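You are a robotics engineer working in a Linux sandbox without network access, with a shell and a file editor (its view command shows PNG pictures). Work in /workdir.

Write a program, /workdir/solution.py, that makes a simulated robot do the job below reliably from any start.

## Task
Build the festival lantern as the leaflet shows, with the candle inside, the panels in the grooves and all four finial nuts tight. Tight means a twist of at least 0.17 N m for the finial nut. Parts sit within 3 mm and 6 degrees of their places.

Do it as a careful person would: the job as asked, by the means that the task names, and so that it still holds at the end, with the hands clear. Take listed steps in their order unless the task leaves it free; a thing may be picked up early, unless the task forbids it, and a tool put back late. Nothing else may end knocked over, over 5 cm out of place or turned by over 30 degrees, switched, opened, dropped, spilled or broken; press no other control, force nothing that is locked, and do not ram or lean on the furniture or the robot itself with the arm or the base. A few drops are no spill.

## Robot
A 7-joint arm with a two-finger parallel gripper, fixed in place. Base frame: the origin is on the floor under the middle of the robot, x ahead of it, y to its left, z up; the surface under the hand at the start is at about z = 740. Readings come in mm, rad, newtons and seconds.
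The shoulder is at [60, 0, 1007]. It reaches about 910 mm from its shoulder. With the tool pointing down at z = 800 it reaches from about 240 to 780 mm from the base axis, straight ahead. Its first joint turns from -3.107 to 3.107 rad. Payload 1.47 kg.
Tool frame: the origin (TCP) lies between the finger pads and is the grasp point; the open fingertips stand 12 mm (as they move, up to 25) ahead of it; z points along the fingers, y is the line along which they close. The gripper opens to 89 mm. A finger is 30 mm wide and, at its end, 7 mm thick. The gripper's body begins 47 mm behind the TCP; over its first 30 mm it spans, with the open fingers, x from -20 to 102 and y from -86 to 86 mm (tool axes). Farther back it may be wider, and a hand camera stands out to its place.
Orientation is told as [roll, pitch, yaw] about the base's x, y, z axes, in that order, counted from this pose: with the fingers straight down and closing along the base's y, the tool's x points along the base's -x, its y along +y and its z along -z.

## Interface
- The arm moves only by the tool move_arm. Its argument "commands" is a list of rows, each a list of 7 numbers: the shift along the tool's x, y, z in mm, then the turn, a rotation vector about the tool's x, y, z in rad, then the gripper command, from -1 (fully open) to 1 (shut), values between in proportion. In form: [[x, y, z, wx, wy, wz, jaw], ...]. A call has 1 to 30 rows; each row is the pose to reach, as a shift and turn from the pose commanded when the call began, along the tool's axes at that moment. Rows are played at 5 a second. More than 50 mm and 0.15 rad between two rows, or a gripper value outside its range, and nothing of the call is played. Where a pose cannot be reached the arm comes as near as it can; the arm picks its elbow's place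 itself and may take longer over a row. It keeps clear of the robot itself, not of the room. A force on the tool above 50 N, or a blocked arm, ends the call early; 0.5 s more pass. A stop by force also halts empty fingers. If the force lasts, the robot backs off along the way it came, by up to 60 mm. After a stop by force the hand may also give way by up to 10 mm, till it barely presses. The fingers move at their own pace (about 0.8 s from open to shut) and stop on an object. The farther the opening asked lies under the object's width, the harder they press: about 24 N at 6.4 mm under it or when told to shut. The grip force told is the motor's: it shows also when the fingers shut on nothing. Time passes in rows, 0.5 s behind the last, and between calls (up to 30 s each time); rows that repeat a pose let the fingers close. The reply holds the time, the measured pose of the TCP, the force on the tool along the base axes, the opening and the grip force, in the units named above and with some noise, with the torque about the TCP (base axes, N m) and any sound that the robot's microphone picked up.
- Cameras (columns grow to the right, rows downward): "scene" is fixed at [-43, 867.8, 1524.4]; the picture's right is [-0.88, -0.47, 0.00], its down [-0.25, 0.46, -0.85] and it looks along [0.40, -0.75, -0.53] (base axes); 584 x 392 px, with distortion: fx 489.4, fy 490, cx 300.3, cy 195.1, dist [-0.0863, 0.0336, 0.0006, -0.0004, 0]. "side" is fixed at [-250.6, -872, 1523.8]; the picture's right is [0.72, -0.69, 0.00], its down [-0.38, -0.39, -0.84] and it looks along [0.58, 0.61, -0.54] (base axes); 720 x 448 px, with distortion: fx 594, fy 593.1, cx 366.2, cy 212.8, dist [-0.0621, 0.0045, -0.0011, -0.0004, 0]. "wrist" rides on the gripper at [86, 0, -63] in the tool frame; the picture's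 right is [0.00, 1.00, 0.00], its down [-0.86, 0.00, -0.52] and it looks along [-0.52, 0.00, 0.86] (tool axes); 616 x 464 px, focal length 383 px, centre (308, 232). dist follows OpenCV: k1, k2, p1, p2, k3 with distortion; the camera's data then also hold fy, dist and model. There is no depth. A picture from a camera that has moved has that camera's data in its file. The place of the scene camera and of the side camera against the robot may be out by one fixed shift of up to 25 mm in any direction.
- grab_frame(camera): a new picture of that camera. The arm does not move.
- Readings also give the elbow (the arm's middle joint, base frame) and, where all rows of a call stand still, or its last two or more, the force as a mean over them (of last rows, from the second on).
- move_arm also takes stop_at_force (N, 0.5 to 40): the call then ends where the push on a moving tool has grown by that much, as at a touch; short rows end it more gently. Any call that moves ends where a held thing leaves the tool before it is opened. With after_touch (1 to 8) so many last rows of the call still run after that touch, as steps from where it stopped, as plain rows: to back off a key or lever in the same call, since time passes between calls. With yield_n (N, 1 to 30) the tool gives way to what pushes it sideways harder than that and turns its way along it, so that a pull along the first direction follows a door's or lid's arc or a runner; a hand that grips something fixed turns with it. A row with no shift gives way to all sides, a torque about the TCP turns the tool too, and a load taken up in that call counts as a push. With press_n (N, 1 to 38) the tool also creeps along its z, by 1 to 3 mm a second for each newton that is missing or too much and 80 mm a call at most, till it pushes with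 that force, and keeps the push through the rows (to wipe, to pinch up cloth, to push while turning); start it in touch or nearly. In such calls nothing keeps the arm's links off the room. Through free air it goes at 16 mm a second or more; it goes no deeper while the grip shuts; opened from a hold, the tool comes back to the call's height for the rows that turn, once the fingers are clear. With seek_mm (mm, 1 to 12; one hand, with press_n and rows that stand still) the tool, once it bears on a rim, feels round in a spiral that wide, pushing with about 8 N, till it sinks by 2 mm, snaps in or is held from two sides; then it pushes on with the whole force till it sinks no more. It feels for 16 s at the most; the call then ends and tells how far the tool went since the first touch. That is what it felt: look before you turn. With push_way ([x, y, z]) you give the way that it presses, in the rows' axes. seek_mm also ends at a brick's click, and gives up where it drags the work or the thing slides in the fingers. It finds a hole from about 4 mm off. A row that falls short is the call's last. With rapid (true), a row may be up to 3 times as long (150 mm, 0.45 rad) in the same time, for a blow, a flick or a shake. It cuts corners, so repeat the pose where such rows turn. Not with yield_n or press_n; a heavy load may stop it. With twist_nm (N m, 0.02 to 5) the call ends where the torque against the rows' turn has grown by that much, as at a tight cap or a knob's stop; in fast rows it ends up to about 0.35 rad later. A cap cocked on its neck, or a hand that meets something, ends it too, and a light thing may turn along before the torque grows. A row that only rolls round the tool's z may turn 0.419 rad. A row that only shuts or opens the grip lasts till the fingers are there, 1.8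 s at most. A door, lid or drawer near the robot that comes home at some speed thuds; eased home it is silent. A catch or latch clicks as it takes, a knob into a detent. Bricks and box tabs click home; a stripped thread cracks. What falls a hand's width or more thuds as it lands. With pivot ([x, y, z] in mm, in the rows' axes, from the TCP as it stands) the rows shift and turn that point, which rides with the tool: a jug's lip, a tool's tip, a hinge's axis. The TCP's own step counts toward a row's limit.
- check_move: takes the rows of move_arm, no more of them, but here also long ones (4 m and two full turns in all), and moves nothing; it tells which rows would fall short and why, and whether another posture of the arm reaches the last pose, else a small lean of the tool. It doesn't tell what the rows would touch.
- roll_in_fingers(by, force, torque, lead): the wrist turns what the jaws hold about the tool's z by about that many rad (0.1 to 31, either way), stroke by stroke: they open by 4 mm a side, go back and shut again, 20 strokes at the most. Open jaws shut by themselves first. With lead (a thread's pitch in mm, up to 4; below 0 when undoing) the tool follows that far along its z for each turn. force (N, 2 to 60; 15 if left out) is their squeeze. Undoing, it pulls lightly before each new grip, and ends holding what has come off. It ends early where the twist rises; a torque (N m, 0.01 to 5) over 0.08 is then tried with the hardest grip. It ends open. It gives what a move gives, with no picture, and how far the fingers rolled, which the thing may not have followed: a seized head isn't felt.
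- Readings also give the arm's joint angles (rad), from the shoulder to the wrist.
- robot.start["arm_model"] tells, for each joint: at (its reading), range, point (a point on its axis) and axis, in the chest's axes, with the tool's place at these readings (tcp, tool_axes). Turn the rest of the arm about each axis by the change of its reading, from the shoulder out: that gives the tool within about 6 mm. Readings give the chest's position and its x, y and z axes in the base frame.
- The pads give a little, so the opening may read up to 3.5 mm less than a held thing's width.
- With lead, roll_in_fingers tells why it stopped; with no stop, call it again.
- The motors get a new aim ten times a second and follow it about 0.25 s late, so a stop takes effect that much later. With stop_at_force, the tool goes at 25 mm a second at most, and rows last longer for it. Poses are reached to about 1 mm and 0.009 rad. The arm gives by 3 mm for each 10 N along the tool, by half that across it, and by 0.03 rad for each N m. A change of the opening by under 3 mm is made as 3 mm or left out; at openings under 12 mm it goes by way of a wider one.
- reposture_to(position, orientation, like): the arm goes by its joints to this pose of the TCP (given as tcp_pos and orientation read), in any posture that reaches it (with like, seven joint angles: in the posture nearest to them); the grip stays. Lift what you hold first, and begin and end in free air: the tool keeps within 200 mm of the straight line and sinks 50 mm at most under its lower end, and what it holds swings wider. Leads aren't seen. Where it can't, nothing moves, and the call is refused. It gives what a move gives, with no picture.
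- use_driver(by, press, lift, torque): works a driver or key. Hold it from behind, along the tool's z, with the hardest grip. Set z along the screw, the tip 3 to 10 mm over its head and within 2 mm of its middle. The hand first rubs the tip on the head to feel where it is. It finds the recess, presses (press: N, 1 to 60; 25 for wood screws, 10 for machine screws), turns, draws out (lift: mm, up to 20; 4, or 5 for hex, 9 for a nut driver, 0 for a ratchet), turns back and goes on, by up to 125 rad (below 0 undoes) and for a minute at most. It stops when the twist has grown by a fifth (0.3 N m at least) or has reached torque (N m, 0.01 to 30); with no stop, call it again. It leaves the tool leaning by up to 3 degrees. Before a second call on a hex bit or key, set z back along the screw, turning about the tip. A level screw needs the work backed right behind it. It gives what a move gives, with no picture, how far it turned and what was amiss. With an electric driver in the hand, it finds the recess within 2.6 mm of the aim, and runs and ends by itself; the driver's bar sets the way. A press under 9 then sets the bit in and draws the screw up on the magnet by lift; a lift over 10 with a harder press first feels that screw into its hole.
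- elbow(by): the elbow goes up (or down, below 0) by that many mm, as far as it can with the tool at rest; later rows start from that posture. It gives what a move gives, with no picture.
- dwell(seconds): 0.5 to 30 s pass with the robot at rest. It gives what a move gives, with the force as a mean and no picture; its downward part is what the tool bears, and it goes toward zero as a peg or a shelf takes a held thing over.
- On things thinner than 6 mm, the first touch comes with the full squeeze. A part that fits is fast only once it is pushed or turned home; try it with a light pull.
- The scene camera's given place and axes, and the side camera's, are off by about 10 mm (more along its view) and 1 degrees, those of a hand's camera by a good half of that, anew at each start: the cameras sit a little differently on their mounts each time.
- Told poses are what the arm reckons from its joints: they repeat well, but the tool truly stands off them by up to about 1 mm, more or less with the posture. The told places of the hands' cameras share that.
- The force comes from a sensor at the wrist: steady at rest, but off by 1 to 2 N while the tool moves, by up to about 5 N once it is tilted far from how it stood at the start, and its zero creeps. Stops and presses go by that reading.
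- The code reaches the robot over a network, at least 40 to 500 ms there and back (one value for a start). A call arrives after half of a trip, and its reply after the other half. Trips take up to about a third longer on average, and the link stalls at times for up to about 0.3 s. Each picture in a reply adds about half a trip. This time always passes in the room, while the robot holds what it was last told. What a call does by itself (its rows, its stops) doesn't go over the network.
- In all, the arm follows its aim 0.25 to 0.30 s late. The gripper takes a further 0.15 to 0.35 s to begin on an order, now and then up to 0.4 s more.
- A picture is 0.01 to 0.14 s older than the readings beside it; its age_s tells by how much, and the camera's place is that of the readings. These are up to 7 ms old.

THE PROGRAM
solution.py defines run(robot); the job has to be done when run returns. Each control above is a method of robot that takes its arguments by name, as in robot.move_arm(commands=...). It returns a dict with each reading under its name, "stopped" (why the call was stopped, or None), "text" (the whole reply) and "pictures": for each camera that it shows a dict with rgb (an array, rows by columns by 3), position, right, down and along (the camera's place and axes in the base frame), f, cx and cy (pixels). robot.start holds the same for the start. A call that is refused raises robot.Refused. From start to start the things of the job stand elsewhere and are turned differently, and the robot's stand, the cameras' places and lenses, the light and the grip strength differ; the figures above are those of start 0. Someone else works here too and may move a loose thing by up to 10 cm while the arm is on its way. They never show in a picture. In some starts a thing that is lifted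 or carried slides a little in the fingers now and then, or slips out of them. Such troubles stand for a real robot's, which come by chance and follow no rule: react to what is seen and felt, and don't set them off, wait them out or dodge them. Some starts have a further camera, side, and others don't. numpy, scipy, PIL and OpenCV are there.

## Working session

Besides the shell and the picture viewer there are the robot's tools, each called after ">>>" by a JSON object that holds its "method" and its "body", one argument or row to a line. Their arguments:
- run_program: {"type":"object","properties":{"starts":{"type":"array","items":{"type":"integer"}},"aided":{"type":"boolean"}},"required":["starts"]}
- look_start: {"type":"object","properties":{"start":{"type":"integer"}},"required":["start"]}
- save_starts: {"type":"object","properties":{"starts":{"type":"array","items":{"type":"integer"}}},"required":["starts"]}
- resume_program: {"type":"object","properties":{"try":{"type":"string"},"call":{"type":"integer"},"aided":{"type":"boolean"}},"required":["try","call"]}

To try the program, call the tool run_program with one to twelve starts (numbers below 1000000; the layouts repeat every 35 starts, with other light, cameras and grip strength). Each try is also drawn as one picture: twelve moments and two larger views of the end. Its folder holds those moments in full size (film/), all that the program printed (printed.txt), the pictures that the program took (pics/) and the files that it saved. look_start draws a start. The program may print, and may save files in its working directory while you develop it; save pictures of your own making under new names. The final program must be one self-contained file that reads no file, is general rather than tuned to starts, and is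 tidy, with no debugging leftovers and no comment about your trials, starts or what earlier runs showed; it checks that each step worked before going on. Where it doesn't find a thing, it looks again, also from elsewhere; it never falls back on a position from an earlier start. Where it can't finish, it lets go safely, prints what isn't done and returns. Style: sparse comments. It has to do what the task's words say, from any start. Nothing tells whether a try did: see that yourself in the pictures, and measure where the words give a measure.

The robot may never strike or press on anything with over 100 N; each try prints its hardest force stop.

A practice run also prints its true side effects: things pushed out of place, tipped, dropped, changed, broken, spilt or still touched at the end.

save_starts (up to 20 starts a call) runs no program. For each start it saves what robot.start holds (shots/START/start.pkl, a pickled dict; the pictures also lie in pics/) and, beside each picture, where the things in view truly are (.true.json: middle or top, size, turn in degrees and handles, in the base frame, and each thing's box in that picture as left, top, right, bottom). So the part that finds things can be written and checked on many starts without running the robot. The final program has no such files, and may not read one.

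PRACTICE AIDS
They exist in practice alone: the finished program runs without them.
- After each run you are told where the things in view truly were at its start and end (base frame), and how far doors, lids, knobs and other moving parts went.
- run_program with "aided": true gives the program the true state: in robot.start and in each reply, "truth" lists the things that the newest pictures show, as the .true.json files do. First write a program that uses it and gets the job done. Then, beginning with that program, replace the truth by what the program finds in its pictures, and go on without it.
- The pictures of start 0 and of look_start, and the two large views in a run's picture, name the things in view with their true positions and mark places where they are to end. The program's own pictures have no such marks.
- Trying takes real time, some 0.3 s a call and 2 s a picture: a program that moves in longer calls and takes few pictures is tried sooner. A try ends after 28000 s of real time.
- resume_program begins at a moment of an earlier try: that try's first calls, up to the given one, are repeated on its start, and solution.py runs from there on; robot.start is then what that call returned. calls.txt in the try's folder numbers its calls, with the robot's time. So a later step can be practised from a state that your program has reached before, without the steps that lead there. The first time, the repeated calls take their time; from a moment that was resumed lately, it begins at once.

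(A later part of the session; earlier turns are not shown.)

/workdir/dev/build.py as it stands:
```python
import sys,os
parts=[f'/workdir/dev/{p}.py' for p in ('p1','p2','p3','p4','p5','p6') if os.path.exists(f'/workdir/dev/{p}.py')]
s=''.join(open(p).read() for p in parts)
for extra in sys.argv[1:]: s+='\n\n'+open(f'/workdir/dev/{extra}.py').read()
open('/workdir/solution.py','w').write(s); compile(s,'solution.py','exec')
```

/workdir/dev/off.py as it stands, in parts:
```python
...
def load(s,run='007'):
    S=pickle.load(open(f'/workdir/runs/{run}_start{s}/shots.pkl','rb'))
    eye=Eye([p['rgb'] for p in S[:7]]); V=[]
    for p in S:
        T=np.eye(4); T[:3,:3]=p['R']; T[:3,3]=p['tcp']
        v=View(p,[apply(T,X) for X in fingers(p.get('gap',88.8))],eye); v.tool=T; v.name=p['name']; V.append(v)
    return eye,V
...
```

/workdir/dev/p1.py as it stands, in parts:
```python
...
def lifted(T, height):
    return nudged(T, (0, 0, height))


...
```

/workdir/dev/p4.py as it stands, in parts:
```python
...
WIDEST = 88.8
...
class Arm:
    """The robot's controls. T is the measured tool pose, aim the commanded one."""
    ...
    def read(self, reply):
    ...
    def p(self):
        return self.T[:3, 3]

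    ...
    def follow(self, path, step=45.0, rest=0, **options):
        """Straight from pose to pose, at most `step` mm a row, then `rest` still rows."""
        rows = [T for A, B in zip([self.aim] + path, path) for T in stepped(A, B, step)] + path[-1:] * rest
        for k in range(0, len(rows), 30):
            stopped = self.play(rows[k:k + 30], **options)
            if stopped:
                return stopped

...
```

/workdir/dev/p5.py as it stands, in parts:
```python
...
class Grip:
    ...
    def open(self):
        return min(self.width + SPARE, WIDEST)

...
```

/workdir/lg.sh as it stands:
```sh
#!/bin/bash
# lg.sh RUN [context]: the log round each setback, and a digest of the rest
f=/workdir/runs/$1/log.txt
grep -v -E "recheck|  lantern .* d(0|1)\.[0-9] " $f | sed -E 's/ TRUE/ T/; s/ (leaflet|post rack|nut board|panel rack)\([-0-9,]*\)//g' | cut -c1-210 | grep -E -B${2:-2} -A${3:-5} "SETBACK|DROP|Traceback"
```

```bash
cd /workdir; for r in 53 56; do echo == $r; ./lg.sh 030_start$r 5 1 | head -30; done; echo == 55; ./lg.sh 030_start55 4 4
```

```text
== 53
[574s c287]   lower True high -0.2 [389.3 427.3 912.3] [-0.8  0.1  0.9] gap 22.8
[574s c287] in -0.2 bias [-0.7  0.   0. ]
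[589s c296] examine 55 nut (385.0,125.5,740.1 y0.0 t0) [385.  125.5 752.1] T [385.0, 125.0, 752.0] y-28.0 t0
[606s c303] take nut (385.0,125.5,768.1 y15.0 t180) leave (382.6,494.2,901.7 y65.7 t180) early 0 gap 22.1 grip 0.9
[607s c304] stop: stopped in row 1: the held thing left the tool; the commanded pose is now the measured one
[609s c305] !! SETBACK in travel the nut has left the fingers (385.1,125.2,798.3 y15.0 t180) gap 38.9
[650s c340] survey 67 base (389.3,426.7,740.0 y50.7 t0) nut(656,258) nut(737,234) nut(536,459)
--
[766s c394] examine 77 nut (740.4,235.5,739.5 y0.0 t0) [740.4 235.5 751.5] T [741.0, 235.0, 752.0] y62.0 t0
[784s c402] take nut (739.6,235.3,769.2 y15.0 t170) leave (396.2,358.2,903.4 y95.7 t170) early 0 gap 23.2 grip 28.3
[791s c404]   drift [-0.51, 0.0, 0.51, 0.0, -0.02, -0.0, 0.02] [110.9, 40.0, 1298.1]
[797s c407]   lower True high -0.2 [395.9 357.8 903.2] [-0.1  0.5  1. ] gap 23.2
[797s c407] in -0.2 bias [-0.7  0.   0. ]
[799s c408] !! SETBACK in fetch no nut is to be seen (395.7,358.9,903.3 y95.6 t170) gap 38.4
[843s c443] survey 90 base (389.3,426.7,740.0 y50.7 t0)
[843s c443] !! SETBACK in fetch no nut is to be seen (389.7,426.9,1010.0 y-141.6 t180) gap 88.8
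[894s c476] survey 101 base (389.3,426.7,740.0 y50.7 t0)
[894s c476] !! SETBACK in fetch no nut is to be seen (389.3,426.7,1009.9 y-113.0 t180) gap 88.8
[947s c509] survey 112 base (389.3,426.7,740.0 y50.7 t0)
[947s c509] !! SETBACK in fetch no nut is to be seen (389.7,426.3,1010.1 y-84.1 t180) gap 88.8
[997s c542] survey 123 base (389.3,426.7,740.0 y50.7 t0)
== 56
[466s c228] examine 49 panel (576.1,274.9,751.5 y-55.7 t0) [576.1 274.9 798.5] T [576.0, 275.0, 799.0] y-56.0 t2
[481s c235] take panel (576.1,274.9,831.0 y-55.7 t180) leave (352.2,365.1,846.5 y97.8 t180) early 0 gap 2.7 grip 25.1
[491s c238]   drift [-0.3, -0.0, 0.3, -0.0, 0.0, -0.0, 0.0] [88.0, 38.0, 1300.9]
[504s c242]   lower True high -0.4 [352.6 365.5 846.1] [0.7 0.2 1.2] gap 2.7
[504s c242] in -0.4 bias [0. 0. 0.]
[505s c243] !! SETBACK in fetch no panel is to be seen (352.6,365.5,846.1 y97.6 t180) gap 18.1
[552s c278]   locate 62 panel None  
--
[790s c390]   lower True high -0.1 [453.9 330.8 901.6] [1.3 0.3 1.6] gap 23.2
[790s c390] in -0.1 bias [0. 0. 0.]
[802s c399] examine 86 nut (743.7,254.3,740.5 y0.0 t0) [743.7 254.3 752.5] T [744.0, 255.0, 752.0] y45.0 t0
[820s c407] take nut (742.8,254.1,770.2 y15.0 t170) leave (344.8,412.6,903.4 y7.8 t170) early 0 gap 24.0 grip 27.7
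[822s c408] stop: stopped in row 4: the held thing left the tool; the commanded pose is now the measured one
[824s c409] !! SETBACK in travel the nut has left the fingers (719.1,312.2,831.7 y14.1 t170) gap 38.9
[871s c444] survey 98 base (399.8,371.6,740.0 y7.8 t0)
[871s c444] !! SETBACK in fetch no nut is to be seen (678.9,292.7,1005.6 y-168.6 t169) gap 88.8
[926s c477] survey 109 base (399.8,371.6,740.0 y7.8 t0)
[926s c477] !! SETBACK in fetch no nut is to be seen (678.5,293.3,1005.3 y-139.6 t168) gap 88.8
[982s c510] survey 120 base (399.8,371.6,740.0 y7.8 t0)
[982s c510] !! SETBACK in fetch no nut is to be seen (678.8,292.8,1005.8 y-110.7 t169) gap 88.8
[1033s c543] survey 131 base (399.8,371.6,740.0 y7.8 t0)
== 55
[52s c34] calibrated [-5.3  1.8  6.4] [-0.4 -0.4 -0.6]
[52s c34] survey 11 base (464.7,428.5,740.0 y50.9 t0) roof(305,570) post(133,469) post(69,499) post(163,533) post(99,563) panel(559,319) panel(526,282) panel(492,246) panel(459,209) candle(-40,573) nut(389,186)
[70s c40] examine 13 candle (-38.3,572.1,740.0 y0.0 t0) [-38.3 572.1 764. ] T [-38.0, 572.0, 774.0] y-43.0 t0
[84s c47] !! SETBACK in take the fingers didn't get the candle (-38.8,572.2,780.5 y104.9 t180) gap 56.8
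[128s c82] survey 25 base (464.7,428.5,740.0 y50.9 t0) roof(308,570) post(133,469) post(69,499) post(163,533) post(99,563) panel(559,319) panel(526,282) panel(492,246) panel(459,209) candle(-28,507) nut(365,294
[146s c88] examine 27 candle (-27.1,507.7,740.0 y0.0 t0) [-27.1 507.7 764. ] T [-27.0, 507.0, 774.0] y-41.0 t0
[160s c94] take candle (-27.1,507.7,780.1 y120.0 t180) leave (464.7,428.5,802.1 y50.9 t180) early 0 gap 38.0 grip 27.9
[169s c97]   drift [0.33, 0.03, -0.41, -0.0, 0.19, 0.01, -0.12] [149.9, 145.9, 1250.0]
```

```bash
cd /workdir; for f in runs/0*/log.txt; do grep -B3 -E "SETBACK.*left the fingers" $f | grep -E "take |stop:|left the fingers|DROP" | sed -E 's/leave.*gap/gap/; s/; the commanded.*//; s/!! SETBACK//' | cut -c1-130 | sed "s|^|$(echo $f | cut -d/ -f2) |"; done
```

```text
014_start0 [298s] take post (443.9,192.3,852.0 y-53.5 t180) gap 20.0 grip 24.0
014_start0 [306s]  in travel the post has left the fingers (594.9,-100.6,1015.1 y12.0 t180) gap 0.0
015_start4 [250s] take post (149.3,518.1,852.0 y124.5 t180) gap 19.9 grip 27.7
015_start4 [256s]  in travel the post has left the fingers (386.1,528.5,1013.1 y41.8 t180) gap 0.0
021_start1 [757s c410] stop: stopped in row 4: the held thing left the tool
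021_start1 [757s c410]  in take the roof has left the fingers (449.6,249.5,819.3 y15.7 t180) gap 0.0
021_start1 [1271s c577] stop: stopped in row 4: the held thing left the tool
021_start1 [1271s c577]  in take the nut has left the fingers (611.0,69.5,793.7 y0.0 t180) gap 0.0
022_start0 [936s c415] take nut (322.7,-380.0,767.7 y-60.0 t180) gap 23.7 grip 23.9
022_start0 [938s c416] stop: stopped in row 4: the held thing left the tool
022_start0 [940s c417]  in travel the nut has left the fingers (322.4,-380.1,889.7 y-59.8 t180) gap 38.9
022_start4 [184s c100] take post (91.6,478.2,834.0 y34.5 t180) gap 19.9 grip 27.7
022_start4 [190s c103]  in travel the post has left the fingers (334.1,534.0,1005.4 y94.7 t179) gap 34.6
022_start4 [320s c177] take post (245.7,332.3,822.0 y90.7 t180) gap 19.9 grip 28.4
022_start4 [324s c180]  in travel the post has left the fingers (328.5,431.9,992.6 y62.2 t179) gap 34.6
022_start5 [418s c207] take panel (577.4,141.1,831.5 y-37.9 t180) gap 2.8 grip 24.5
022_start5 [420s c208] stop: stopped in row 5: the held thing left the tool
022_start5 [422s c209]  in travel the panel has left the fingers (576.8,140.8,960.7 y-37.9 t180) gap 18.0
022_start5 [667s c335] take roof (331.4,526.7,791.0 y44.4 t180) gap 22.8 grip 27.8
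022_start5 [668s c336] stop: stopped in row 5: the held thing left the tool
022_start5 [670s c337]  in travel the roof has left the fingers (331.7,526.0,930.9 y44.6 t180) gap 38.0
022_start5 [945s c466] take nut (712.8,311.3,768.9 y30.0 t170) gap 23.6 grip 28.2
022_start5 [951s c469] stop: stopped in row 2: the held thing left the tool
022_start5 [954s c470]  in travel the nut has left the fingers (324.4,560.2,940.6 y64.7 t170) gap 38.8
023_start12 [81s c46] take candle (69.0,618.8,780.1 y90.0 t180) gap 38.1 grip 24.2
023_start12 [86s c47] DROP ('candle', 0) 0.8 [328.4 409.4 929.1]
023_start12 [91s c50]  in advance the candle has left the fingers (328.5,410.5,945.3 y38.3 t180) gap 53.2
023_start12 [256s c141] take post (49.7,479.2,834.0 y50.7 t180) gap 20.1 grip 23.7
023_start12 [259s c142] DROP ('post', 1) 0.3 [126.8 434.1 851.8]
023_start12 [264s c145]  in advance the post has left the fingers (126.4,434.4,883.8 y67.9 t180) gap 34.9
023_start12 [677s c401] take post (93.7,533.2,834.0 y140.7 t180) gap 20.1 grip 24.0
023_start12 [681s c402] DROP ('post', 3) 0.9 [281.  386.5 958. ]
023_start12 [686s c405]  in advance the post has left the fingers (280.9,386.6,990.0 y118.7 t180) gap 34.9
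023_start12 [923s c534] take panel (561.0,195.6,831.5 y-38.9 t180) gap 2.7 grip 21.2
023_start12 [926s c535] DROP ('panel', 1) 0.2 [504.6 213.2 842.6]
023_start12 [930s c538]  in advance the panel has left the fingers (505.4,213.3,875.4 y-27.5 t180) gap 18.0
023_start3 [88s c45] take candle (387.1,304.7,780.1 y45.0 t180) gap 37.7 grip 27.2
023_start3 [93s c46] DROP ('candle', 0) 0.4 [454.7 124.1 806.6]
023_start3 [99s c49]  in advance the candle has left the fingers (454.9,125.1,822.7 y21.1 t180) gap 52.8
023_start3 [226s c119] take post (304.2,72.5,834.0 y-2.9 t180) gap 19.9 grip 28.3
023_start3 [230s c120] DROP ('post', 0) 0.5 [302.2 -82.4 830.6]
023_start3 [235s c123]  in advance the post has left the fingers (302.3,-82.3,863.2 y-6.0 t180) gap 34.8
023_start3 [409s c215] take post (374.0,69.2,834.0 y91.1 t180) gap 19.9 grip 28.0
023_start3 [413s c216] DROP ('post', 2) 0.8 [459.  -16.7 936.8]
023_start3 [418s c219]  in advance the post has left the fingers (459.1,-16.6,969.4 y9.1 t180) gap 34.8
023_start3 [652s c343] take panel (433.6,-299.6,831.5 y-85.1 t180) gap 2.9 grip 25.0
023_start3 [657s c344] DROP ('panel', 0) 0.4 [ 450.5 -192.7  966.4]
023_start3 [662s c347]  in advance the panel has left the fingers (450.0,-193.4,998.6 y-55.0 t180) gap 18.0
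025_start14 [213s c115] take post (245.7,531.2,834.0 y64.8 t180) gap 20.3 grip 27.6
025_start14 [214s c116] DROP ('post', 0) 0.15 [245.4 531.1 862.6]
025_start14 [220s c119]  in advance the post has left the fingers (245.4,531.1,894.3 y64.8 t180) gap 34.8
025_start14 [508s c260] take panel (630.7,200.0,831.5 y-45.4 t180) gap 2.9 grip 25.3
025_start14 [512s c261] DROP ('panel', 0) 0.3 [507.2 193.5 827.3]
025_start14 [517s c264]  in advance the panel has left the fingers (506.8,193.5,860.7 y-15.6 t180) gap 18.1
025_start14 [874s c449] take panel (739.1,305.4,842.4 y44.5 t170) gap 82.8 grip 27.6
025_start14 [878s c450] DROP ('panel', 3) 0.4 [610.5 203.8 847.3]
025_start14 [884s c453]  in advance the panel has left the fingers (611.4,204.7,890.6 y49.9 t170) gap 88.7
025_start14 [1548s c762] take panel (437.0,534.9,760.0 y23.0 t140) gap 82.8 grip 0.1
025_start14 [1550s c763] stop: stopped in row 1: the held thing left the tool
025_start14 [1552s c764]  in travel the panel has left the fingers (436.7,535.1,791.2 y22.9 t140) gap 88.7
025_start14 [2467s c1187] take panel (300.4,404.6,753.6 y22.5 t180) gap 83.2 grip 27.2
025_start14 [2470s c1188] stop: stopped in row 8: the held thing left the tool
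025_start14 [2472s c1189]  in travel the panel has left the fingers (365.6,504.3,796.0 y22.5 t180) gap 88.7
025_start14 [3000s c1438] take panel (300.7,404.6,753.6 y22.3 t180) gap 82.8 grip 0.1
025_start14 [3002s c1439] stop: stopped in row 1: the held thing left the tool
025_start14 [3004s c1440]  in travel the panel has left the fingers (301.3,404.8,785.6 y22.4 t180) gap 88.7
025_start7 [311s c165] take panel (517.1,237.6,831.5 y-51.6 t180) gap 2.8 grip 24.9
025_start7 [314s c166] DROP ('panel', 0) 0.12 [498.8 244.5 842. ]
025_start7 [318s c169]  in advance the panel has left the fingers (498.9,244.4,874.6 y-43.9 t180) gap 17.8
025_start7 [1414s c779] take panel (593.0,298.0,831.5 y-51.5 t180) gap 2.8 grip 24.9
025_start7 [1417s c780] DROP ('panel', 1) 0.25 [570.1 317.9 842.9]
025_start7 [1422s c783]  in advance the panel has left the fingers (570.3,317.8,875.1 y-26.8 t180) gap 17.8
025_start7 [2538s c1416] take panel (472.8,159.4,759.6 y-45.3 t120) gap 82.9 grip 27.9
025_start7 [2542s c1417] DROP ('panel', 2) 0.35 [390.2 159.3 830.6]
025_start7 [2547s c1420]  in advance the panel has left the fingers (374.0,190.3,855.6 y-9.2 t129) gap 88.9
026_start15 [524s c257] take roof (430.5,648.6,791.1 y92.1 t170) gap 22.4 grip 27.4
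026_start15 [527s c258] DROP ('roof', 0) 0.5 [420.4 485.2 928.3]
026_start15 [532s c261]  in advance the roof has left the fingers (420.0,484.8,951.9 y66.0 t170) gap 38.1
026_start15 [668s c339] take nut (605.1,79.6,768.1 y30.0 t180) gap 23.5 grip 28.2
026_start15 [670s c340] DROP ('nut', 0) 0.3 [648.9 181.4 807. ]
026_start15 [676s c343]  in advance the nut has left the fingers (648.9,181.6,823.2 y33.5 t180) gap 38.9
026_start15 [889s c454] take nut (714.7,52.0,768.0 y-30.0 t180) gap 23.2 grip 27.4
026_start15 [894s c455] DROP ('nut', 1) 0.7 [487.7 194.8 911.4]
026_start15 [899s c458]  in advance the nut has left the fingers (487.3,194.5,926.9 y19.6 t180) gap 38.9
026_start15 [1029s c529] take nut (809.2,116.1,769.4 y15.0 t170) gap 23.2 grip 28.8
026_start15 [1034s c530] DROP ('nut', 2) 0.85 [463.7 217.6 921. ]
026_start15 [1040s c533]  in advance the nut has left the fingers (463.3,217.0,938.6 y37.1 t170) gap 38.9
026_start15 [1326s c672] take nut (471.1,509.8,767.6 y-93.9 t180) gap 23.2 grip 27.8
026_start15 [1328s c673] stop: stopped in row 5: the held thing left the tool
026_start15 [1330s c674]  in travel the nut has left the fingers (469.6,509.8,849.3 y-87.0 t178) gap 38.9
026_start16 [184s c96] take post (143.7,496.4,834.0 y-143.5 t180) gap 19.9 grip 27.3
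026_start16 [186s c97] stop: stopped in row 7: the held thing left the tool
026_start16 [188s c98]  in travel the post has left the fingers (176.3,541.3,885.6 y-162.4 t180) gap 34.8
026_start16 [477s c240] take panel (456.1,208.8,831.5 y-42.5 t180) gap 2.9 grip 25.2
026_start16 [480s c241] DROP ('panel', 0) 0.25 [390.1 241.3 842.2]
026_start16 [485s c244]  in advance the panel has left the fingers (389.9,242.3,874.6 y5.7 t180) gap 18.1
026_start16 [767s c388] take panel (521.6,279.8,831.5 y-42.0 t180) gap 2.9 grip 25.4
026_start16 [770s c389] DROP ('panel', 2) 0.2 [460.  331.  844.4]
026_start16 [775s c392]  in advance the panel has left the fingers (459.9,330.9,876.6 y-18.5 t180) gap 18.1
026_start16 [1234s c627] take panel (-51.7,569.3,759.4 y69.6 t150) gap 82.8 grip 27.4
026_start16 [1237s c628] stop: stopped in row 12: the held thing left the tool
026_start16 [1237s c628] DROP ('panel', 3) 0.45 [147.9 537.4 866.4]
026_start16 [1244s c631]  in advance the panel has left the fingers (127.3,522.6,896.6 y33.8 t172) gap 88.7
028_start36 [817s c363] take nut (778.6,21.2,766.5 y64.3 t120) gap 23.3 grip 28.3
028_start36 [826s c365] stop: stopped in row 3: the held thing left the tool
028_start36 [828s c366]  in travel the nut has left the fingers (607.7,83.7,802.0 y-20.4 t144) gap 38.9
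028_start41 [574s c295] take nut (649.1,269.8,767.9 y30.0 t180) gap 23.6 grip 27.8
028_start41 [576s c296] stop: stopped in row 5: the held thing left the tool
028_start41 [578s c297]  in travel the nut has left the fingers (607.7,229.6,818.2 y31.7 t180) gap 38.8
028_start41 [804s c434] take nut (555.1,423.3,769.4 y15.0 t180) gap 23.9 grip 27.5
028_start41 [806s c435] stop: stopped in row 4: the held thing left the tool
028_start41 [808s c436]  in travel the nut has left the fingers (508.7,415.8,816.6 y30.6 t180) gap 38.8
030_start53 [606s c303] take nut (385.0,125.5,768.1 y15.0 t180) gap 22.1 grip 0.9
030_start53 [607s c304] stop: stopped in row 1: the held thing left the tool
030_start53 [609s c305]  in travel the nut has left the fingers (385.1,125.2,798.3 y15.0 t180) gap 38.9
030_start56 [820s c407] take nut (742.8,254.1,770.2 y15.0 t170) gap 24.0 grip 27.7
030_start56 [822s c408] stop: stopped in row 4: the held thing left the tool
030_start56 [824s c409]  in travel the nut has left the fingers (719.1,312.2,831.7 y14.1 t170) gap 38.9
```

```bash
cd /workdir; sed -n '295,308p' runs/030_start53/calls.txt | cut -c1-200; grep -n "c243\|c278\|c28[0-9]\|c29[0-9]" runs/030_start56/log.txt | cut -c1-260 | head -20; grep -E "panel" runs/030_start56/log.txt | cut -c1-200 | head -20; cat dev/xc.py | head -40
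```

```text
295 589.4 s move_arm
296 589.5 s grab_frame
297 594.2 s move_arm
298 595.1 s reposture_to
299 598.3 s move_arm
300 598.4 s grab_frame
301 602.7 s move_arm
302 604.4 s move_arm
303 605.8 s move_arm
304 607.1 s move_arm
305 608.7 s move_arm
306 610.2 s move_arm
307 611.9 s move_arm
308 613.9 s reposture_to
61:[505s c243] !! SETBACK in fetch no panel is to be seen (352.6,365.5,846.1 y97.6 t180) gap 18.1
63:[552s c278]   locate 62 panel None  
64:[552s c278] survey 62 base (399.8,371.6,740.0 y7.8 t0) leaflet(538,528) roof(269,600) post rack(152,450) nut board(629,120) panel rack(503,216) panel(522,232) nut(683,240) nut(611,369) nut(701,285) nut(740,255)
65:[570s c284] examine 64 panel (521.1,229.8,752.0 y130.1 t0) [521.1 229.8 799. ] TRUE [521.0, 230.0, 799.0] y-50.0 t3
66:[576s c288]   recheck 65 (520.8,230.3,752.0 y130.6 t0) 0.6
67:[585s c291] take panel (521.1,229.8,831.5 y-49.9 t180) leave (406.2,324.1,846.5 y7.8 t180) early 0 gap 2.7 grip 25.0
68:[590s c294]   lantern 66 (400.1,371.5,740.0 y7.7 t0) d0.4 share 0.80/234
69:[603s c297]   lower True high 0.2 [406.6 324.8 846.7] [0.9 0.3 0.8] gap 2.7
70:[603s c297] in 0.2 bias [0. 0. 0.]
[57s c34] survey 11 base (399.8,371.6,740.0 y7.8 t0) leaflet(538,528) roof(269,600) post rack(152,453) nut board(629,120) panel rack(521,237) post(178,411) post(110,427) post(194,479) post(126,495) pa
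[330s c160] examine 35 panel (455.4,193.4,752.0 y123.7 t0) [455.4 193.4 799. ] TRUE [456.0, 194.0, 799.0] y-56.0 t1
[345s c167] take panel (455.4,193.4,831.5 y-56.3 t180) leave (447.3,378.1,846.5 y97.8 t180) early 0 gap 2.7 grip 24.7
[382s c183] examine 39 panel (494.8,219.7,752.0 y124.0 t0) [494.8 219.7 799. ] TRUE [495.0, 221.0, 799.0] y-56.0 t2
[397s c190] take panel (494.8,219.7,831.5 y-56.0 t180) leave (393.3,419.2,846.5 y7.8 t180) early 0 gap 2.7 grip 25.0
[454s c222]   locate 47 panel (577.3,275.3,751.5 y-56.0 t1) [576.3 274.9 798.4] TRUE [576.0, 275.0, 799.0] y-56.0 t2
[466s c228] examine 49 panel (576.1,274.9,751.5 y-55.7 t0) [576.1 274.9 798.5] TRUE [576.0, 275.0, 799.0] y-56.0 t2
[481s c235] take panel (576.1,274.9,831.0 y-55.7 t180) leave (352.2,365.1,846.5 y97.8 t180) early 0 gap 2.7 grip 25.1
[505s c243] !! SETBACK in fetch no panel is to be seen (352.6,365.5,846.1 y97.6 t180) gap 18.1
[552s c278]   locate 62 panel None  
[552s c278] survey 62 base (399.8,371.6,740.0 y7.8 t0) leaflet(538,528) roof(269,600) post rack(152,450) nut board(629,120) panel rack(503,216) panel(522,232) nut(683,240) nut(611,369) nut(701,285) nu
[570s c284] examine 64 panel (521.1,229.8,752.0 y130.1 t0) [521.1 229.8 799. ] TRUE [521.0, 230.0, 799.0] y-50.0 t3
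[585s c291] take panel (521.1,229.8,831.5 y-49.9 t180) leave (406.2,324.1,846.5 y7.8 t180) early 0 gap 2.7 grip 25.0
[871s c444] survey 98 base (399.8,371.6,740.0 y7.8 t0) leaflet(538,528) post rack(152,453) nut board(629,120) panel rack(503,213)
[926s c477] survey 109 base (399.8,371.6,740.0 y7.8 t0) leaflet(538,528) post rack(152,450) nut board(629,120) panel rack(503,213)
[982s c510] survey 120 base (399.8,371.6,740.0 y7.8 t0) leaflet(538,528) post rack(152,453) nut board(629,120) panel rack(503,213)
[1033s c543] survey 131 base (399.8,371.6,740.0 y7.8 t0) leaflet(538,528) post rack(149,453) nut board(629,120) panel rack(503,213)
import pickle, os
np.set_printoptions(precision=2,suppress=True,linewidth=170)
class X:
    def __init__(s,robot,start=0):
        s.robot=robot
        s0=pickle.load(open(f'/workdir/shots/{start}/start.pkl','rb'))
        if 'tcp_pos' not in robot.start: robot.start.update(robot.dwell(seconds=0.5))
        for k in ('arm_model','chest position'): robot.start.setdefault(k,s0[k])
        s.A=Arm(robot); s.eye=Eye([s0['pictures']['wrist']['rgb']]); s.SH=[]; s.start=start
    def tr(s,n):
        import json
        return [flat(*x['centre'][:2],x['foot_top_z'][0],np.radians(x['yaw'])) for x in json.load(open(f'/workdir/shots/{s.start}/pics/000_scene.true.json'))['things'] if x['name']==n]
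    def look(s,name):
        A=s.A; r=s.robot.grab_frame(camera='wrist'); pic=r['pictures']['wrist']; v=View(pic,s.eye,A.T.copy(),A.gap); s.truth=r.get('truth')
        s.SH.append(dict(pic,tcp=A.p.copy(),R=A.T[:3,:3].copy(),name=name,gap=A.gap)); pickle.dump(s.SH,open('shots.pkl','wb')); return v
    def go(s,T):
        A=s.A
        if A.p[2]<1010: A.shift((0,0,1015-A.p[2]))
        U=T.copy(); U[2,3]=max(1015,T[2,3]); A.swing(U); A.line(T,rest=2)
    def st(s,t):
        A=s.A; print('   ',t,A.p,A.force,np.array(A.reply['wrist_torque']),A.gap,A.reply['finger_force'],(A.reply['stopped'] or '')[:40],A.reply.get('sound',''))
    def peck(s,T,depth,spacing=1.3,name=''):
        A=s.A
        pts=[(0,0)]+[(spacing*np.cos(a),spacing*np.sin(a)) for a in np.arange(6)*np.pi/3]+[(2*spacing*np.cos(a),2*spacing*np.sin(a)) for a in np.arange(12)*np.pi/6]
        for o in pts:
            U=nudged(T,(*o,0)); A.line(U,rest=1)
            if not A.line(nudged(U,(0,0,-depth)),step=1.5,stop_at_force=3): s.st(f'{name} in {o}'); return True
            s.st(f'{name} stuck {np.round(o,1)}')
        return False
```

```bash
cd /workdir; cat > dev/x10.py <<'E'
import pickle
np.set_printoptions(precision=2,suppress=True,linewidth=170)
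def run(robot):
    s0=pickle.load(open('/workdir/shots/18/start.pkl','rb'))
    for k in ('arm_model','chest position'): robot.start.setdefault(k,s0[k])
    A=Arm(robot); A.jaw=1-2*43/WIDEST
    def st(t): print(t,A.reply['time_s'],A.p,A.force,A.gap,A.reply['finger_force'],(A.reply['stopped'] or '')[:50],A.reply.get('sound',''))
    def nuts(cam='wrist'):
        r=robot.grab_frame(camera=cam); print([(q['centre'],q['tilt']) for q in r.get('truth',[]) if q['name']=='finial nut' and q['centre'][0]<530])
    st('start')
    A.open(GAP); st('shut')
    A.follow([lifted(A.aim,25)],step=8); st('lifted'); nuts()
    for k in range(2):
        A.follow([lifted(A.aim,10)],step=8); st('on'); nuts()
E
echo "GAP=21.5" > dev/c2.py; python3 dev/build.py x10 c2
```

```text
(no output)
```

>>> {"method": "resume_program", "body": {
  "try": "030_start53",
  "call": 301,
  "aided": true
}}

```text
start 53: the program ran to its end; ended at 609 s after 7 calls; force stops 0; side effects: none; picture: runs/031_start53/film.png
truly, at the start (base frame, mm): lantern base middle [390.0, 427.0, 810.0], turned 141.0 degrees; electric candle middle [308.0, 213.0, 774.0], turned -118.0 degrees; lantern roof middle [198.0, 661.0, 767.0], turned -160.0 degrees; grooved post middle [98.0, 517.0, 802.0], turned -32.0 degrees; grooved post middle [157.0, 480.0, 802.0], turned 58.0 degrees; grooved post middle [61.0, 458.0, 802.0], turned 148.0 degrees; grooved post middle [121.0, 421.0, 802.0], turned -122.0 degrees; lantern panel middle [499.0, 283.0, 799.0], turned -55.0 degrees; lantern panel middle [540.0, 311.0, 799.0], turned -55.0 degrees; lantern panel middle [581.0, 340.0, 799.0], turned -55.0 degrees; lantern panel middle [622.0, 368.0, 799.0], turned -55.0 degrees; finial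 nut middle [385.0, 125.0, 752.0], turned -28.0 degrees; finial nut middle [741.0, 235.0, 752.0], turned 62.0 degrees; finial nut middle [540.0, 461.0, 752.0], turned -44.0 degrees; finial nut middle [660.0, 260.0, 752.0], turned -10.0 degrees; post holder middle [109.0, 469.0, 755.0], turned -32.0 degrees
truly, at the end (base frame, mm): lantern base middle [390.0, 427.0, 810.0], turned 141.0 degrees; electric candle middle [390.0, 427.0, 796.0], turned -113.0 degrees; lantern roof middle [390.0, 427.0, 889.0], turned 141.0 degrees; grooved post middle [323.0, 420.0, 812.0], turned -39.0 degrees; grooved post middle [397.0, 359.0, 812.0], turned 50.0 degrees; grooved post middle [458.0, 433.0, 812.0], turned 140.0 degrees; grooved post middle [383.0, 494.0, 812.0], turned -130.0 degrees; lantern panel middle [421.0, 464.0, 814.0], turned 141.0 degrees; lantern panel middle [360.0, 390.0, 814.0], turned 141.0 degrees; lantern panel middle [353.0, 457.0, 814.0], turned 51.0 degrees; lantern panel middle [427.0, 396.0, 814.0], turned 51.0 degrees; finial nut middle [387.0, 125.0, 752.0], turned -29.0 degrees; finial nut middle [741.0, 235.0, 752.0], turned 62.0 degrees; finial nut middle [540.0, 461.0, 752.0], turned -44.0 degrees; finial nut middle [660.0, 260.0, 752.0], turned -10.0 degrees; finial holder middle [594.0, 156.0, 750.0], turned -45.0 degrees
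start 602.7 [384.9 125.4 768.2] [-0.6  0.2  0.7] 43.2 0.1  
shut 604.6 [384.8 125.3 768.3] [-0.7  0.3  0.9] 23.2 18.8  
lifted 606.4 [385.1 125.6 793.2] [-0.6  0.3  0.6] 20.7 0.1 stopped in row 4: the held thing left the tool; th 
[([387.0, 125.0, 752.0], 0)]
on 607.6 [384.6 125.3 803.5] [-0.3 -0.1  0.5] 20.7 0.0  
[([387.0, 125.0, 752.0], 0)]
on 608.8 [384.6 125.5 813.2] [-0.8  0.3  0.6] 20.7 0.0  
[([387.0, 125.0, 752.0], 0)]
```

```bash
cd /workdir; python3 - <<'E'
s=open('dev/x10.py').read()
s=s[:s.index("    st('start')")]+'''    import os
    n=len(open('/tmp/count').read()); open('/tmp/count','a').write('x')
    GAP,H=CASES[n]; print('case',GAP,H)
    A.open(GAP); st('shut')
    A.follow([lifted(A.aim,H)],step=H/3.2); st('lifted')
    A.follow([lifted(A.aim,5)],rest=2); st('on'); A.open(80); A.follow([lifted(A.aim,1000-A.p[2])],rest=10)
'''
open('dev/x10.py','w').write(s.replace('/tmp/count','/workdir/dev/count'))
E
echo -n > dev/count; echo "CASES=[(0,25),(0,60),(0,110),(21.5,60),(21.5,110),(21.5,155),(0,40),(0,85),(21.5,85),(21.5,135)]" > dev/c2.py; python3 dev/build.py x10 c2
```

```text
(no output)
```

>>> {"method": "resume_program", "body": {
  "try": "030_start53",
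  "call": 301,
  "aided": true
}}

```text
start 53: the program ran to its end; ended at 613 s after 5 calls; force stops 0; side effects: none; picture: runs/032_start53/film.png
truly, at the start (base frame, mm): lantern base middle [390.0, 427.0, 810.0], turned 141.0 degrees; electric candle middle [308.0, 213.0, 774.0], turned -118.0 degrees; lantern roof middle [198.0, 661.0, 767.0], turned -160.0 degrees; grooved post middle [98.0, 517.0, 802.0], turned -32.0 degrees; grooved post middle [157.0, 480.0, 802.0], turned 58.0 degrees; grooved post middle [61.0, 458.0, 802.0], turned 148.0 degrees; grooved post middle [121.0, 421.0, 802.0], turned -122.0 degrees; lantern panel middle [499.0, 283.0, 799.0], turned -55.0 degrees; lantern panel middle [540.0, 311.0, 799.0], turned -55.0 degrees; lantern panel middle [581.0, 340.0, 799.0], turned -55.0 degrees; lantern panel middle [622.0, 368.0, 799.0], turned -55.0 degrees; finial nut middle [385.0, 125.0, 752.0], turned -28.0 degrees; finial nut middle [741.0, 235.0, 752.0], turned 62.0 degrees; finial nut middle [540.0, 461.0, 752.0], turned -44.0 degrees; finial nut middle [660.0, 260.0, 752.0], turned -10.0 degrees; post holder middle [109.0, 469.0, 755.0], turned -32.0 degrees
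truly, at the end (base frame, mm): lantern base middle [390.0, 427.0, 810.0], turned 141.0 degrees; lantern roof middle [390.0, 427.0, 889.0], turned 141.0 degrees; grooved post middle [323.0, 420.0, 812.0], turned -39.0 degrees; grooved post middle [397.0, 359.0, 812.0], turned 50.0 degrees; grooved post middle [458.0, 433.0, 812.0], turned 140.0 degrees; lantern panel middle [360.0, 390.0, 814.0], turned 141.0 degrees; lantern panel middle [427.0, 396.0, 814.0], turned 51.0 degrees; finial nut middle [386.0, 125.0, 752.0], turned -35.0 degrees; finial nut middle [741.0, 235.0, 752.0], turned 62.0 degrees; finial nut middle [540.0, 461.0, 752.0], turned -44.0 degrees; finial nut middle [660.0, 260.0, 752.0], turned -10.0 degrees; finial holder middle [594.0, 156.0, 750.0], turned -45.0 degrees; panel holder middle [558.0, 325.0, 753.0], turned -56.0 degrees
case 0 25
shut 604.4 [384.8 125.3 768.3] [-0.6  0.2  0.7] 23.2 28.2  
lifted 605.8 [385.2 125.4 793.1] [-0.6  0.1  0. ] 23.2 28.1  
on 607.0 [385.  125.3 798.4] [-0.6  0.2  0.1] 23.2 27.9
```

>>> {"method": "resume_program", "body": {
  "try": "030_start53",
  "call": 301,
  "aided": true
}}

```text
start 53: the program ran to its end; ended at 612 s after 5 calls; force stops 0; side effects: none; picture: runs/033_start53/film.png
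truly, at the start (base frame, mm): lantern base middle [390.0, 427.0, 810.0], turned 141.0 degrees; electric candle middle [308.0, 213.0, 774.0], turned -118.0 degrees; lantern roof middle [198.0, 661.0, 767.0], turned -160.0 degrees; grooved post middle [98.0, 517.0, 802.0], turned -32.0 degrees; grooved post middle [157.0, 480.0, 802.0], turned 58.0 degrees; grooved post middle [61.0, 458.0, 802.0], turned 148.0 degrees; grooved post middle [121.0, 421.0, 802.0], turned -122.0 degrees; lantern panel middle [499.0, 283.0, 799.0], turned -55.0 degrees; lantern panel middle [540.0, 311.0, 799.0], turned -55.0 degrees; lantern panel middle [581.0, 340.0, 799.0], turned -55.0 degrees; lantern panel middle [622.0, 368.0, 799.0], turned -55.0 degrees; finial nut middle [385.0, 125.0, 752.0], turned -28.0 degrees; finial nut middle [741.0, 235.0, 752.0], turned 62.0 degrees; finial nut middle [540.0, 461.0, 752.0], turned -44.0 degrees; finial nut middle [660.0, 260.0, 752.0], turned -10.0 degrees; post holder middle [109.0, 469.0, 755.0], turned -32.0 degrees
truly, at the end (base frame, mm): lantern base middle [390.0, 427.0, 810.0], turned 141.0 degrees; lantern roof middle [390.0, 427.0, 889.0], turned 141.0 degrees; grooved post middle [323.0, 420.0, 812.0], turned -39.0 degrees; grooved post middle [397.0, 359.0, 812.0], turned 50.0 degrees; grooved post middle [458.0, 433.0, 812.0], turned 140.0 degrees; lantern panel middle [360.0, 390.0, 814.0], turned 141.0 degrees; lantern panel middle [427.0, 396.0, 814.0], turned 51.0 degrees; finial nut middle [385.0, 123.0, 752.0], turned -39.0 degrees; finial nut middle [741.0, 235.0, 752.0], turned 62.0 degrees; finial nut middle [540.0, 461.0, 752.0], turned -44.0 degrees; finial nut middle [660.0, 260.0, 752.0], turned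 -10.0 degrees; finial holder middle [594.0, 156.0, 750.0], turned -45.0 degrees; panel holder middle [558.0, 325.0, 753.0], turned -56.0 degrees
case 0 60
shut 604.4 [384.8 125.3 768.3] [-0.6  0.2  0.7] 23.2 28.2  
lifted 605.8 [385.3 125.2 827.9] [-0.6  0.  -0.2] 23.2 28.1  
on 607.0 [385.2 125.2 833. ] [-0.6  0.2  0.1] 23.2 27.9
```

>>> {"method": "resume_program", "body": {
  "try": "030_start53",
  "call": 301,
  "aided": true
}}

```text
start 53: the program ran to its end; ended at 612 s after 5 calls; force stops 0; side effects: none; picture: runs/034_start53/film.png
truly, at the start (base frame, mm): lantern base middle [390.0, 427.0, 810.0], turned 141.0 degrees; electric candle middle [308.0, 213.0, 774.0], turned -118.0 degrees; lantern roof middle [198.0, 661.0, 767.0], turned -160.0 degrees; grooved post middle [98.0, 517.0, 802.0], turned -32.0 degrees; grooved post middle [157.0, 480.0, 802.0], turned 58.0 degrees; grooved post middle [61.0, 458.0, 802.0], turned 148.0 degrees; grooved post middle [121.0, 421.0, 802.0], turned -122.0 degrees; lantern panel middle [499.0, 283.0, 799.0], turned -55.0 degrees; lantern panel middle [540.0, 311.0, 799.0], turned -55.0 degrees; lantern panel middle [581.0, 340.0, 799.0], turned -55.0 degrees; lantern panel middle [622.0, 368.0, 799.0], turned -55.0 degrees; finial nut middle [385.0, 125.0, 752.0], turned -28.0 degrees; finial nut middle [741.0, 235.0, 752.0], turned 62.0 degrees; finial nut middle [540.0, 461.0, 752.0], turned -44.0 degrees; finial nut middle [660.0, 260.0, 752.0], turned -10.0 degrees; post holder middle [109.0, 469.0, 755.0], turned -32.0 degrees
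truly, at the end (base frame, mm): lantern base middle [390.0, 427.0, 810.0], turned 141.0 degrees; lantern roof middle [390.0, 427.0, 889.0], turned 141.0 degrees; grooved post middle [323.0, 420.0, 812.0], turned -39.0 degrees; grooved post middle [397.0, 359.0, 812.0], turned 50.0 degrees; grooved post middle [458.0, 433.0, 812.0], turned 140.0 degrees; lantern panel middle [360.0, 390.0, 814.0], turned 141.0 degrees; lantern panel middle [427.0, 396.0, 814.0], turned 51.0 degrees; finial nut middle [386.0, 124.0, 752.0], turned -42.0 degrees; finial nut middle [741.0, 235.0, 752.0], turned 62.0 degrees; finial nut middle [540.0, 461.0, 752.0], turned -44.0 degrees; finial nut middle [660.0, 260.0, 752.0], turned -10.0 degrees; finial holder middle [594.0, 156.0, 750.0], turned -45.0 degrees; panel holder middle [558.0, 325.0, 753.0], turned -56.0 degrees
case 0 110
shut 604.4 [384.8 125.3 768.3] [-0.6  0.2  0.7] 23.2 28.2  
lifted 605.8 [385.2 125.2 878. ] [-0.6  0.  -0.1] 23.2 28.1  
on 607.0 [385.1 125.2 883.2] [-0.6  0.2  0.1] 23.2 27.9
```

>>> {"method": "resume_program", "body": {
  "try": "030_start53",
  "call": 301,
  "aided": true
}}

```text
start 53: the program ran to its end; ended at 613 s after 5 calls; force stops 0; side effects: none; picture: runs/035_start53/film.png
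truly, at the start (base frame, mm): lantern base middle [390.0, 427.0, 810.0], turned 141.0 degrees; electric candle middle [308.0, 213.0, 774.0], turned -118.0 degrees; lantern roof middle [198.0, 661.0, 767.0], turned -160.0 degrees; grooved post middle [98.0, 517.0, 802.0], turned -32.0 degrees; grooved post middle [157.0, 480.0, 802.0], turned 58.0 degrees; grooved post middle [61.0, 458.0, 802.0], turned 148.0 degrees; grooved post middle [121.0, 421.0, 802.0], turned -122.0 degrees; lantern panel middle [499.0, 283.0, 799.0], turned -55.0 degrees; lantern panel middle [540.0, 311.0, 799.0], turned -55.0 degrees; lantern panel middle [581.0, 340.0, 799.0], turned -55.0 degrees; lantern panel middle [622.0, 368.0, 799.0], turned -55.0 degrees; finial nut middle [385.0, 125.0, 752.0], turned -28.0 degrees; finial nut middle [741.0, 235.0, 752.0], turned 62.0 degrees; finial nut middle [540.0, 461.0, 752.0], turned -44.0 degrees; finial nut middle [660.0, 260.0, 752.0], turned -10.0 degrees; post holder middle [109.0, 469.0, 755.0], turned -32.0 degrees
truly, at the end (base frame, mm): lantern base middle [390.0, 427.0, 810.0], turned 141.0 degrees; lantern roof middle [390.0, 427.0, 889.0], turned 141.0 degrees; grooved post middle [323.0, 420.0, 812.0], turned -39.0 degrees; grooved post middle [397.0, 359.0, 812.0], turned 50.0 degrees; grooved post middle [458.0, 433.0, 812.0], turned 140.0 degrees; lantern panel middle [360.0, 390.0, 814.0], turned 141.0 degrees; lantern panel middle [427.0, 396.0, 814.0], turned 51.0 degrees; finial nut middle [386.0, 125.0, 752.0], turned -39.0 degrees; finial nut middle [741.0, 235.0, 752.0], turned 62.0 degrees; finial nut middle [540.0, 461.0, 752.0], turned -44.0 degrees; finial nut middle [660.0, 260.0, 752.0], turned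 -10.0 degrees; finial holder middle [594.0, 156.0, 750.0], turned -45.0 degrees; panel holder middle [558.0, 325.0, 753.0], turned -56.0 degrees
case 21.5 60
shut 604.6 [384.8 125.3 768.3] [-0.7  0.3  0.9] 23.2 18.8  
lifted 606.2 [385.5 125.5 828.4] [-0.7  0.2  0.3] 23.2 18.7  
on 607.4 [385.4 125.5 833.1] [-0.6  0.3  0.1] 23.2 18.5
```

>>> {"method": "resume_program", "body": {
  "try": "030_start53",
  "call": 301,
  "aided": true
}}

```text
start 53: the program ran to its end; ended at 612 s after 5 calls; force stops 0; side effects: none; picture: runs/036_start53/film.png
truly, at the start (base frame, mm): lantern base middle [390.0, 427.0, 810.0], turned 141.0 degrees; electric candle middle [308.0, 213.0, 774.0], turned -118.0 degrees; lantern roof middle [198.0, 661.0, 767.0], turned -160.0 degrees; grooved post middle [98.0, 517.0, 802.0], turned -32.0 degrees; grooved post middle [157.0, 480.0, 802.0], turned 58.0 degrees; grooved post middle [61.0, 458.0, 802.0], turned 148.0 degrees; grooved post middle [121.0, 421.0, 802.0], turned -122.0 degrees; lantern panel middle [499.0, 283.0, 799.0], turned -55.0 degrees; lantern panel middle [540.0, 311.0, 799.0], turned -55.0 degrees; lantern panel middle [581.0, 340.0, 799.0], turned -55.0 degrees; lantern panel middle [622.0, 368.0, 799.0], turned -55.0 degrees; finial nut middle [385.0, 125.0, 752.0], turned -28.0 degrees; finial nut middle [741.0, 235.0, 752.0], turned 62.0 degrees; finial nut middle [540.0, 461.0, 752.0], turned -44.0 degrees; finial nut middle [660.0, 260.0, 752.0], turned -10.0 degrees; post holder middle [109.0, 469.0, 755.0], turned -32.0 degrees
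truly, at the end (base frame, mm): lantern base middle [390.0, 427.0, 810.0], turned 141.0 degrees; lantern roof middle [390.0, 427.0, 889.0], turned 141.0 degrees; grooved post middle [323.0, 420.0, 812.0], turned -39.0 degrees; grooved post middle [397.0, 359.0, 812.0], turned 50.0 degrees; grooved post middle [458.0, 433.0, 812.0], turned 140.0 degrees; lantern panel middle [360.0, 390.0, 814.0], turned 141.0 degrees; lantern panel middle [427.0, 396.0, 814.0], turned 51.0 degrees; finial nut middle [386.0, 125.0, 752.0], turned -42.0 degrees; finial nut middle [741.0, 235.0, 752.0], turned 62.0 degrees; finial nut middle [540.0, 461.0, 752.0], turned -44.0 degrees; finial nut middle [660.0, 260.0, 752.0], turned -10.0 degrees; finial holder middle [594.0, 156.0, 750.0], turned -45.0 degrees; panel holder middle [558.0, 325.0, 753.0], turned -56.0 degrees
case 21.5 110
shut 604.6 [384.8 125.3 768.3] [-0.6  0.3  0.8] 23.2 18.8  
lifted 606.0 [385.4 125.1 878. ] [-0.5  0.   0.3] 23.2 18.7  
on 607.2 [385.4 125.1 883.2] [-0.7  0.4  0. ] 23.2 18.5
```

>>> {"method": "resume_program", "body": {
  "try": "030_start53",
  "call": 301,
  "aided": true
}}

```text
start 53: the program ran to its end; ended at 612 s after 5 calls; force stops 0; side effects: none; picture: runs/037_start53/film.png
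truly, at the start (base frame, mm): lantern base middle [390.0, 427.0, 810.0], turned 141.0 degrees; electric candle middle [308.0, 213.0, 774.0], turned -118.0 degrees; lantern roof middle [198.0, 661.0, 767.0], turned -160.0 degrees; grooved post middle [98.0, 517.0, 802.0], turned -32.0 degrees; grooved post middle [157.0, 480.0, 802.0], turned 58.0 degrees; grooved post middle [61.0, 458.0, 802.0], turned 148.0 degrees; grooved post middle [121.0, 421.0, 802.0], turned -122.0 degrees; lantern panel middle [499.0, 283.0, 799.0], turned -55.0 degrees; lantern panel middle [540.0, 311.0, 799.0], turned -55.0 degrees; lantern panel middle [581.0, 340.0, 799.0], turned -55.0 degrees; lantern panel middle [622.0, 368.0, 799.0], turned -55.0 degrees; finial nut middle [385.0, 125.0, 752.0], turned -28.0 degrees; finial nut middle [741.0, 235.0, 752.0], turned 62.0 degrees; finial nut middle [540.0, 461.0, 752.0], turned -44.0 degrees; finial nut middle [660.0, 260.0, 752.0], turned -10.0 degrees; post holder middle [109.0, 469.0, 755.0], turned -32.0 degrees
truly, at the end (base frame, mm): lantern base middle [390.0, 427.0, 810.0], turned 141.0 degrees; lantern roof middle [390.0, 427.0, 889.0], turned 141.0 degrees; grooved post middle [323.0, 420.0, 812.0], turned -39.0 degrees; grooved post middle [397.0, 359.0, 812.0], turned 50.0 degrees; grooved post middle [458.0, 433.0, 812.0], turned 140.0 degrees; lantern panel middle [360.0, 390.0, 814.0], turned 141.0 degrees; lantern panel middle [427.0, 396.0, 814.0], turned 51.0 degrees; finial nut middle [386.0, 125.0, 752.0], turned -45.0 degrees; finial nut middle [741.0, 235.0, 752.0], turned 62.0 degrees; finial nut middle [540.0, 461.0, 752.0], turned -44.0 degrees; finial nut middle [660.0, 260.0, 752.0], turned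 -10.0 degrees; finial holder middle [594.0, 156.0, 750.0], turned -45.0 degrees; panel holder middle [558.0, 325.0, 753.0], turned -56.0 degrees
case 21.5 155
shut 604.6 [384.8 125.3 768.3] [-0.7  0.3  0.9] 23.2 18.8  
lifted 606.0 [385.  125.3 922.5] [-0.4  0.   0.3] 23.2 18.7  
on 607.2 [385.  125.4 928. ] [-0.5  0.3  0. ] 23.2 18.5
```

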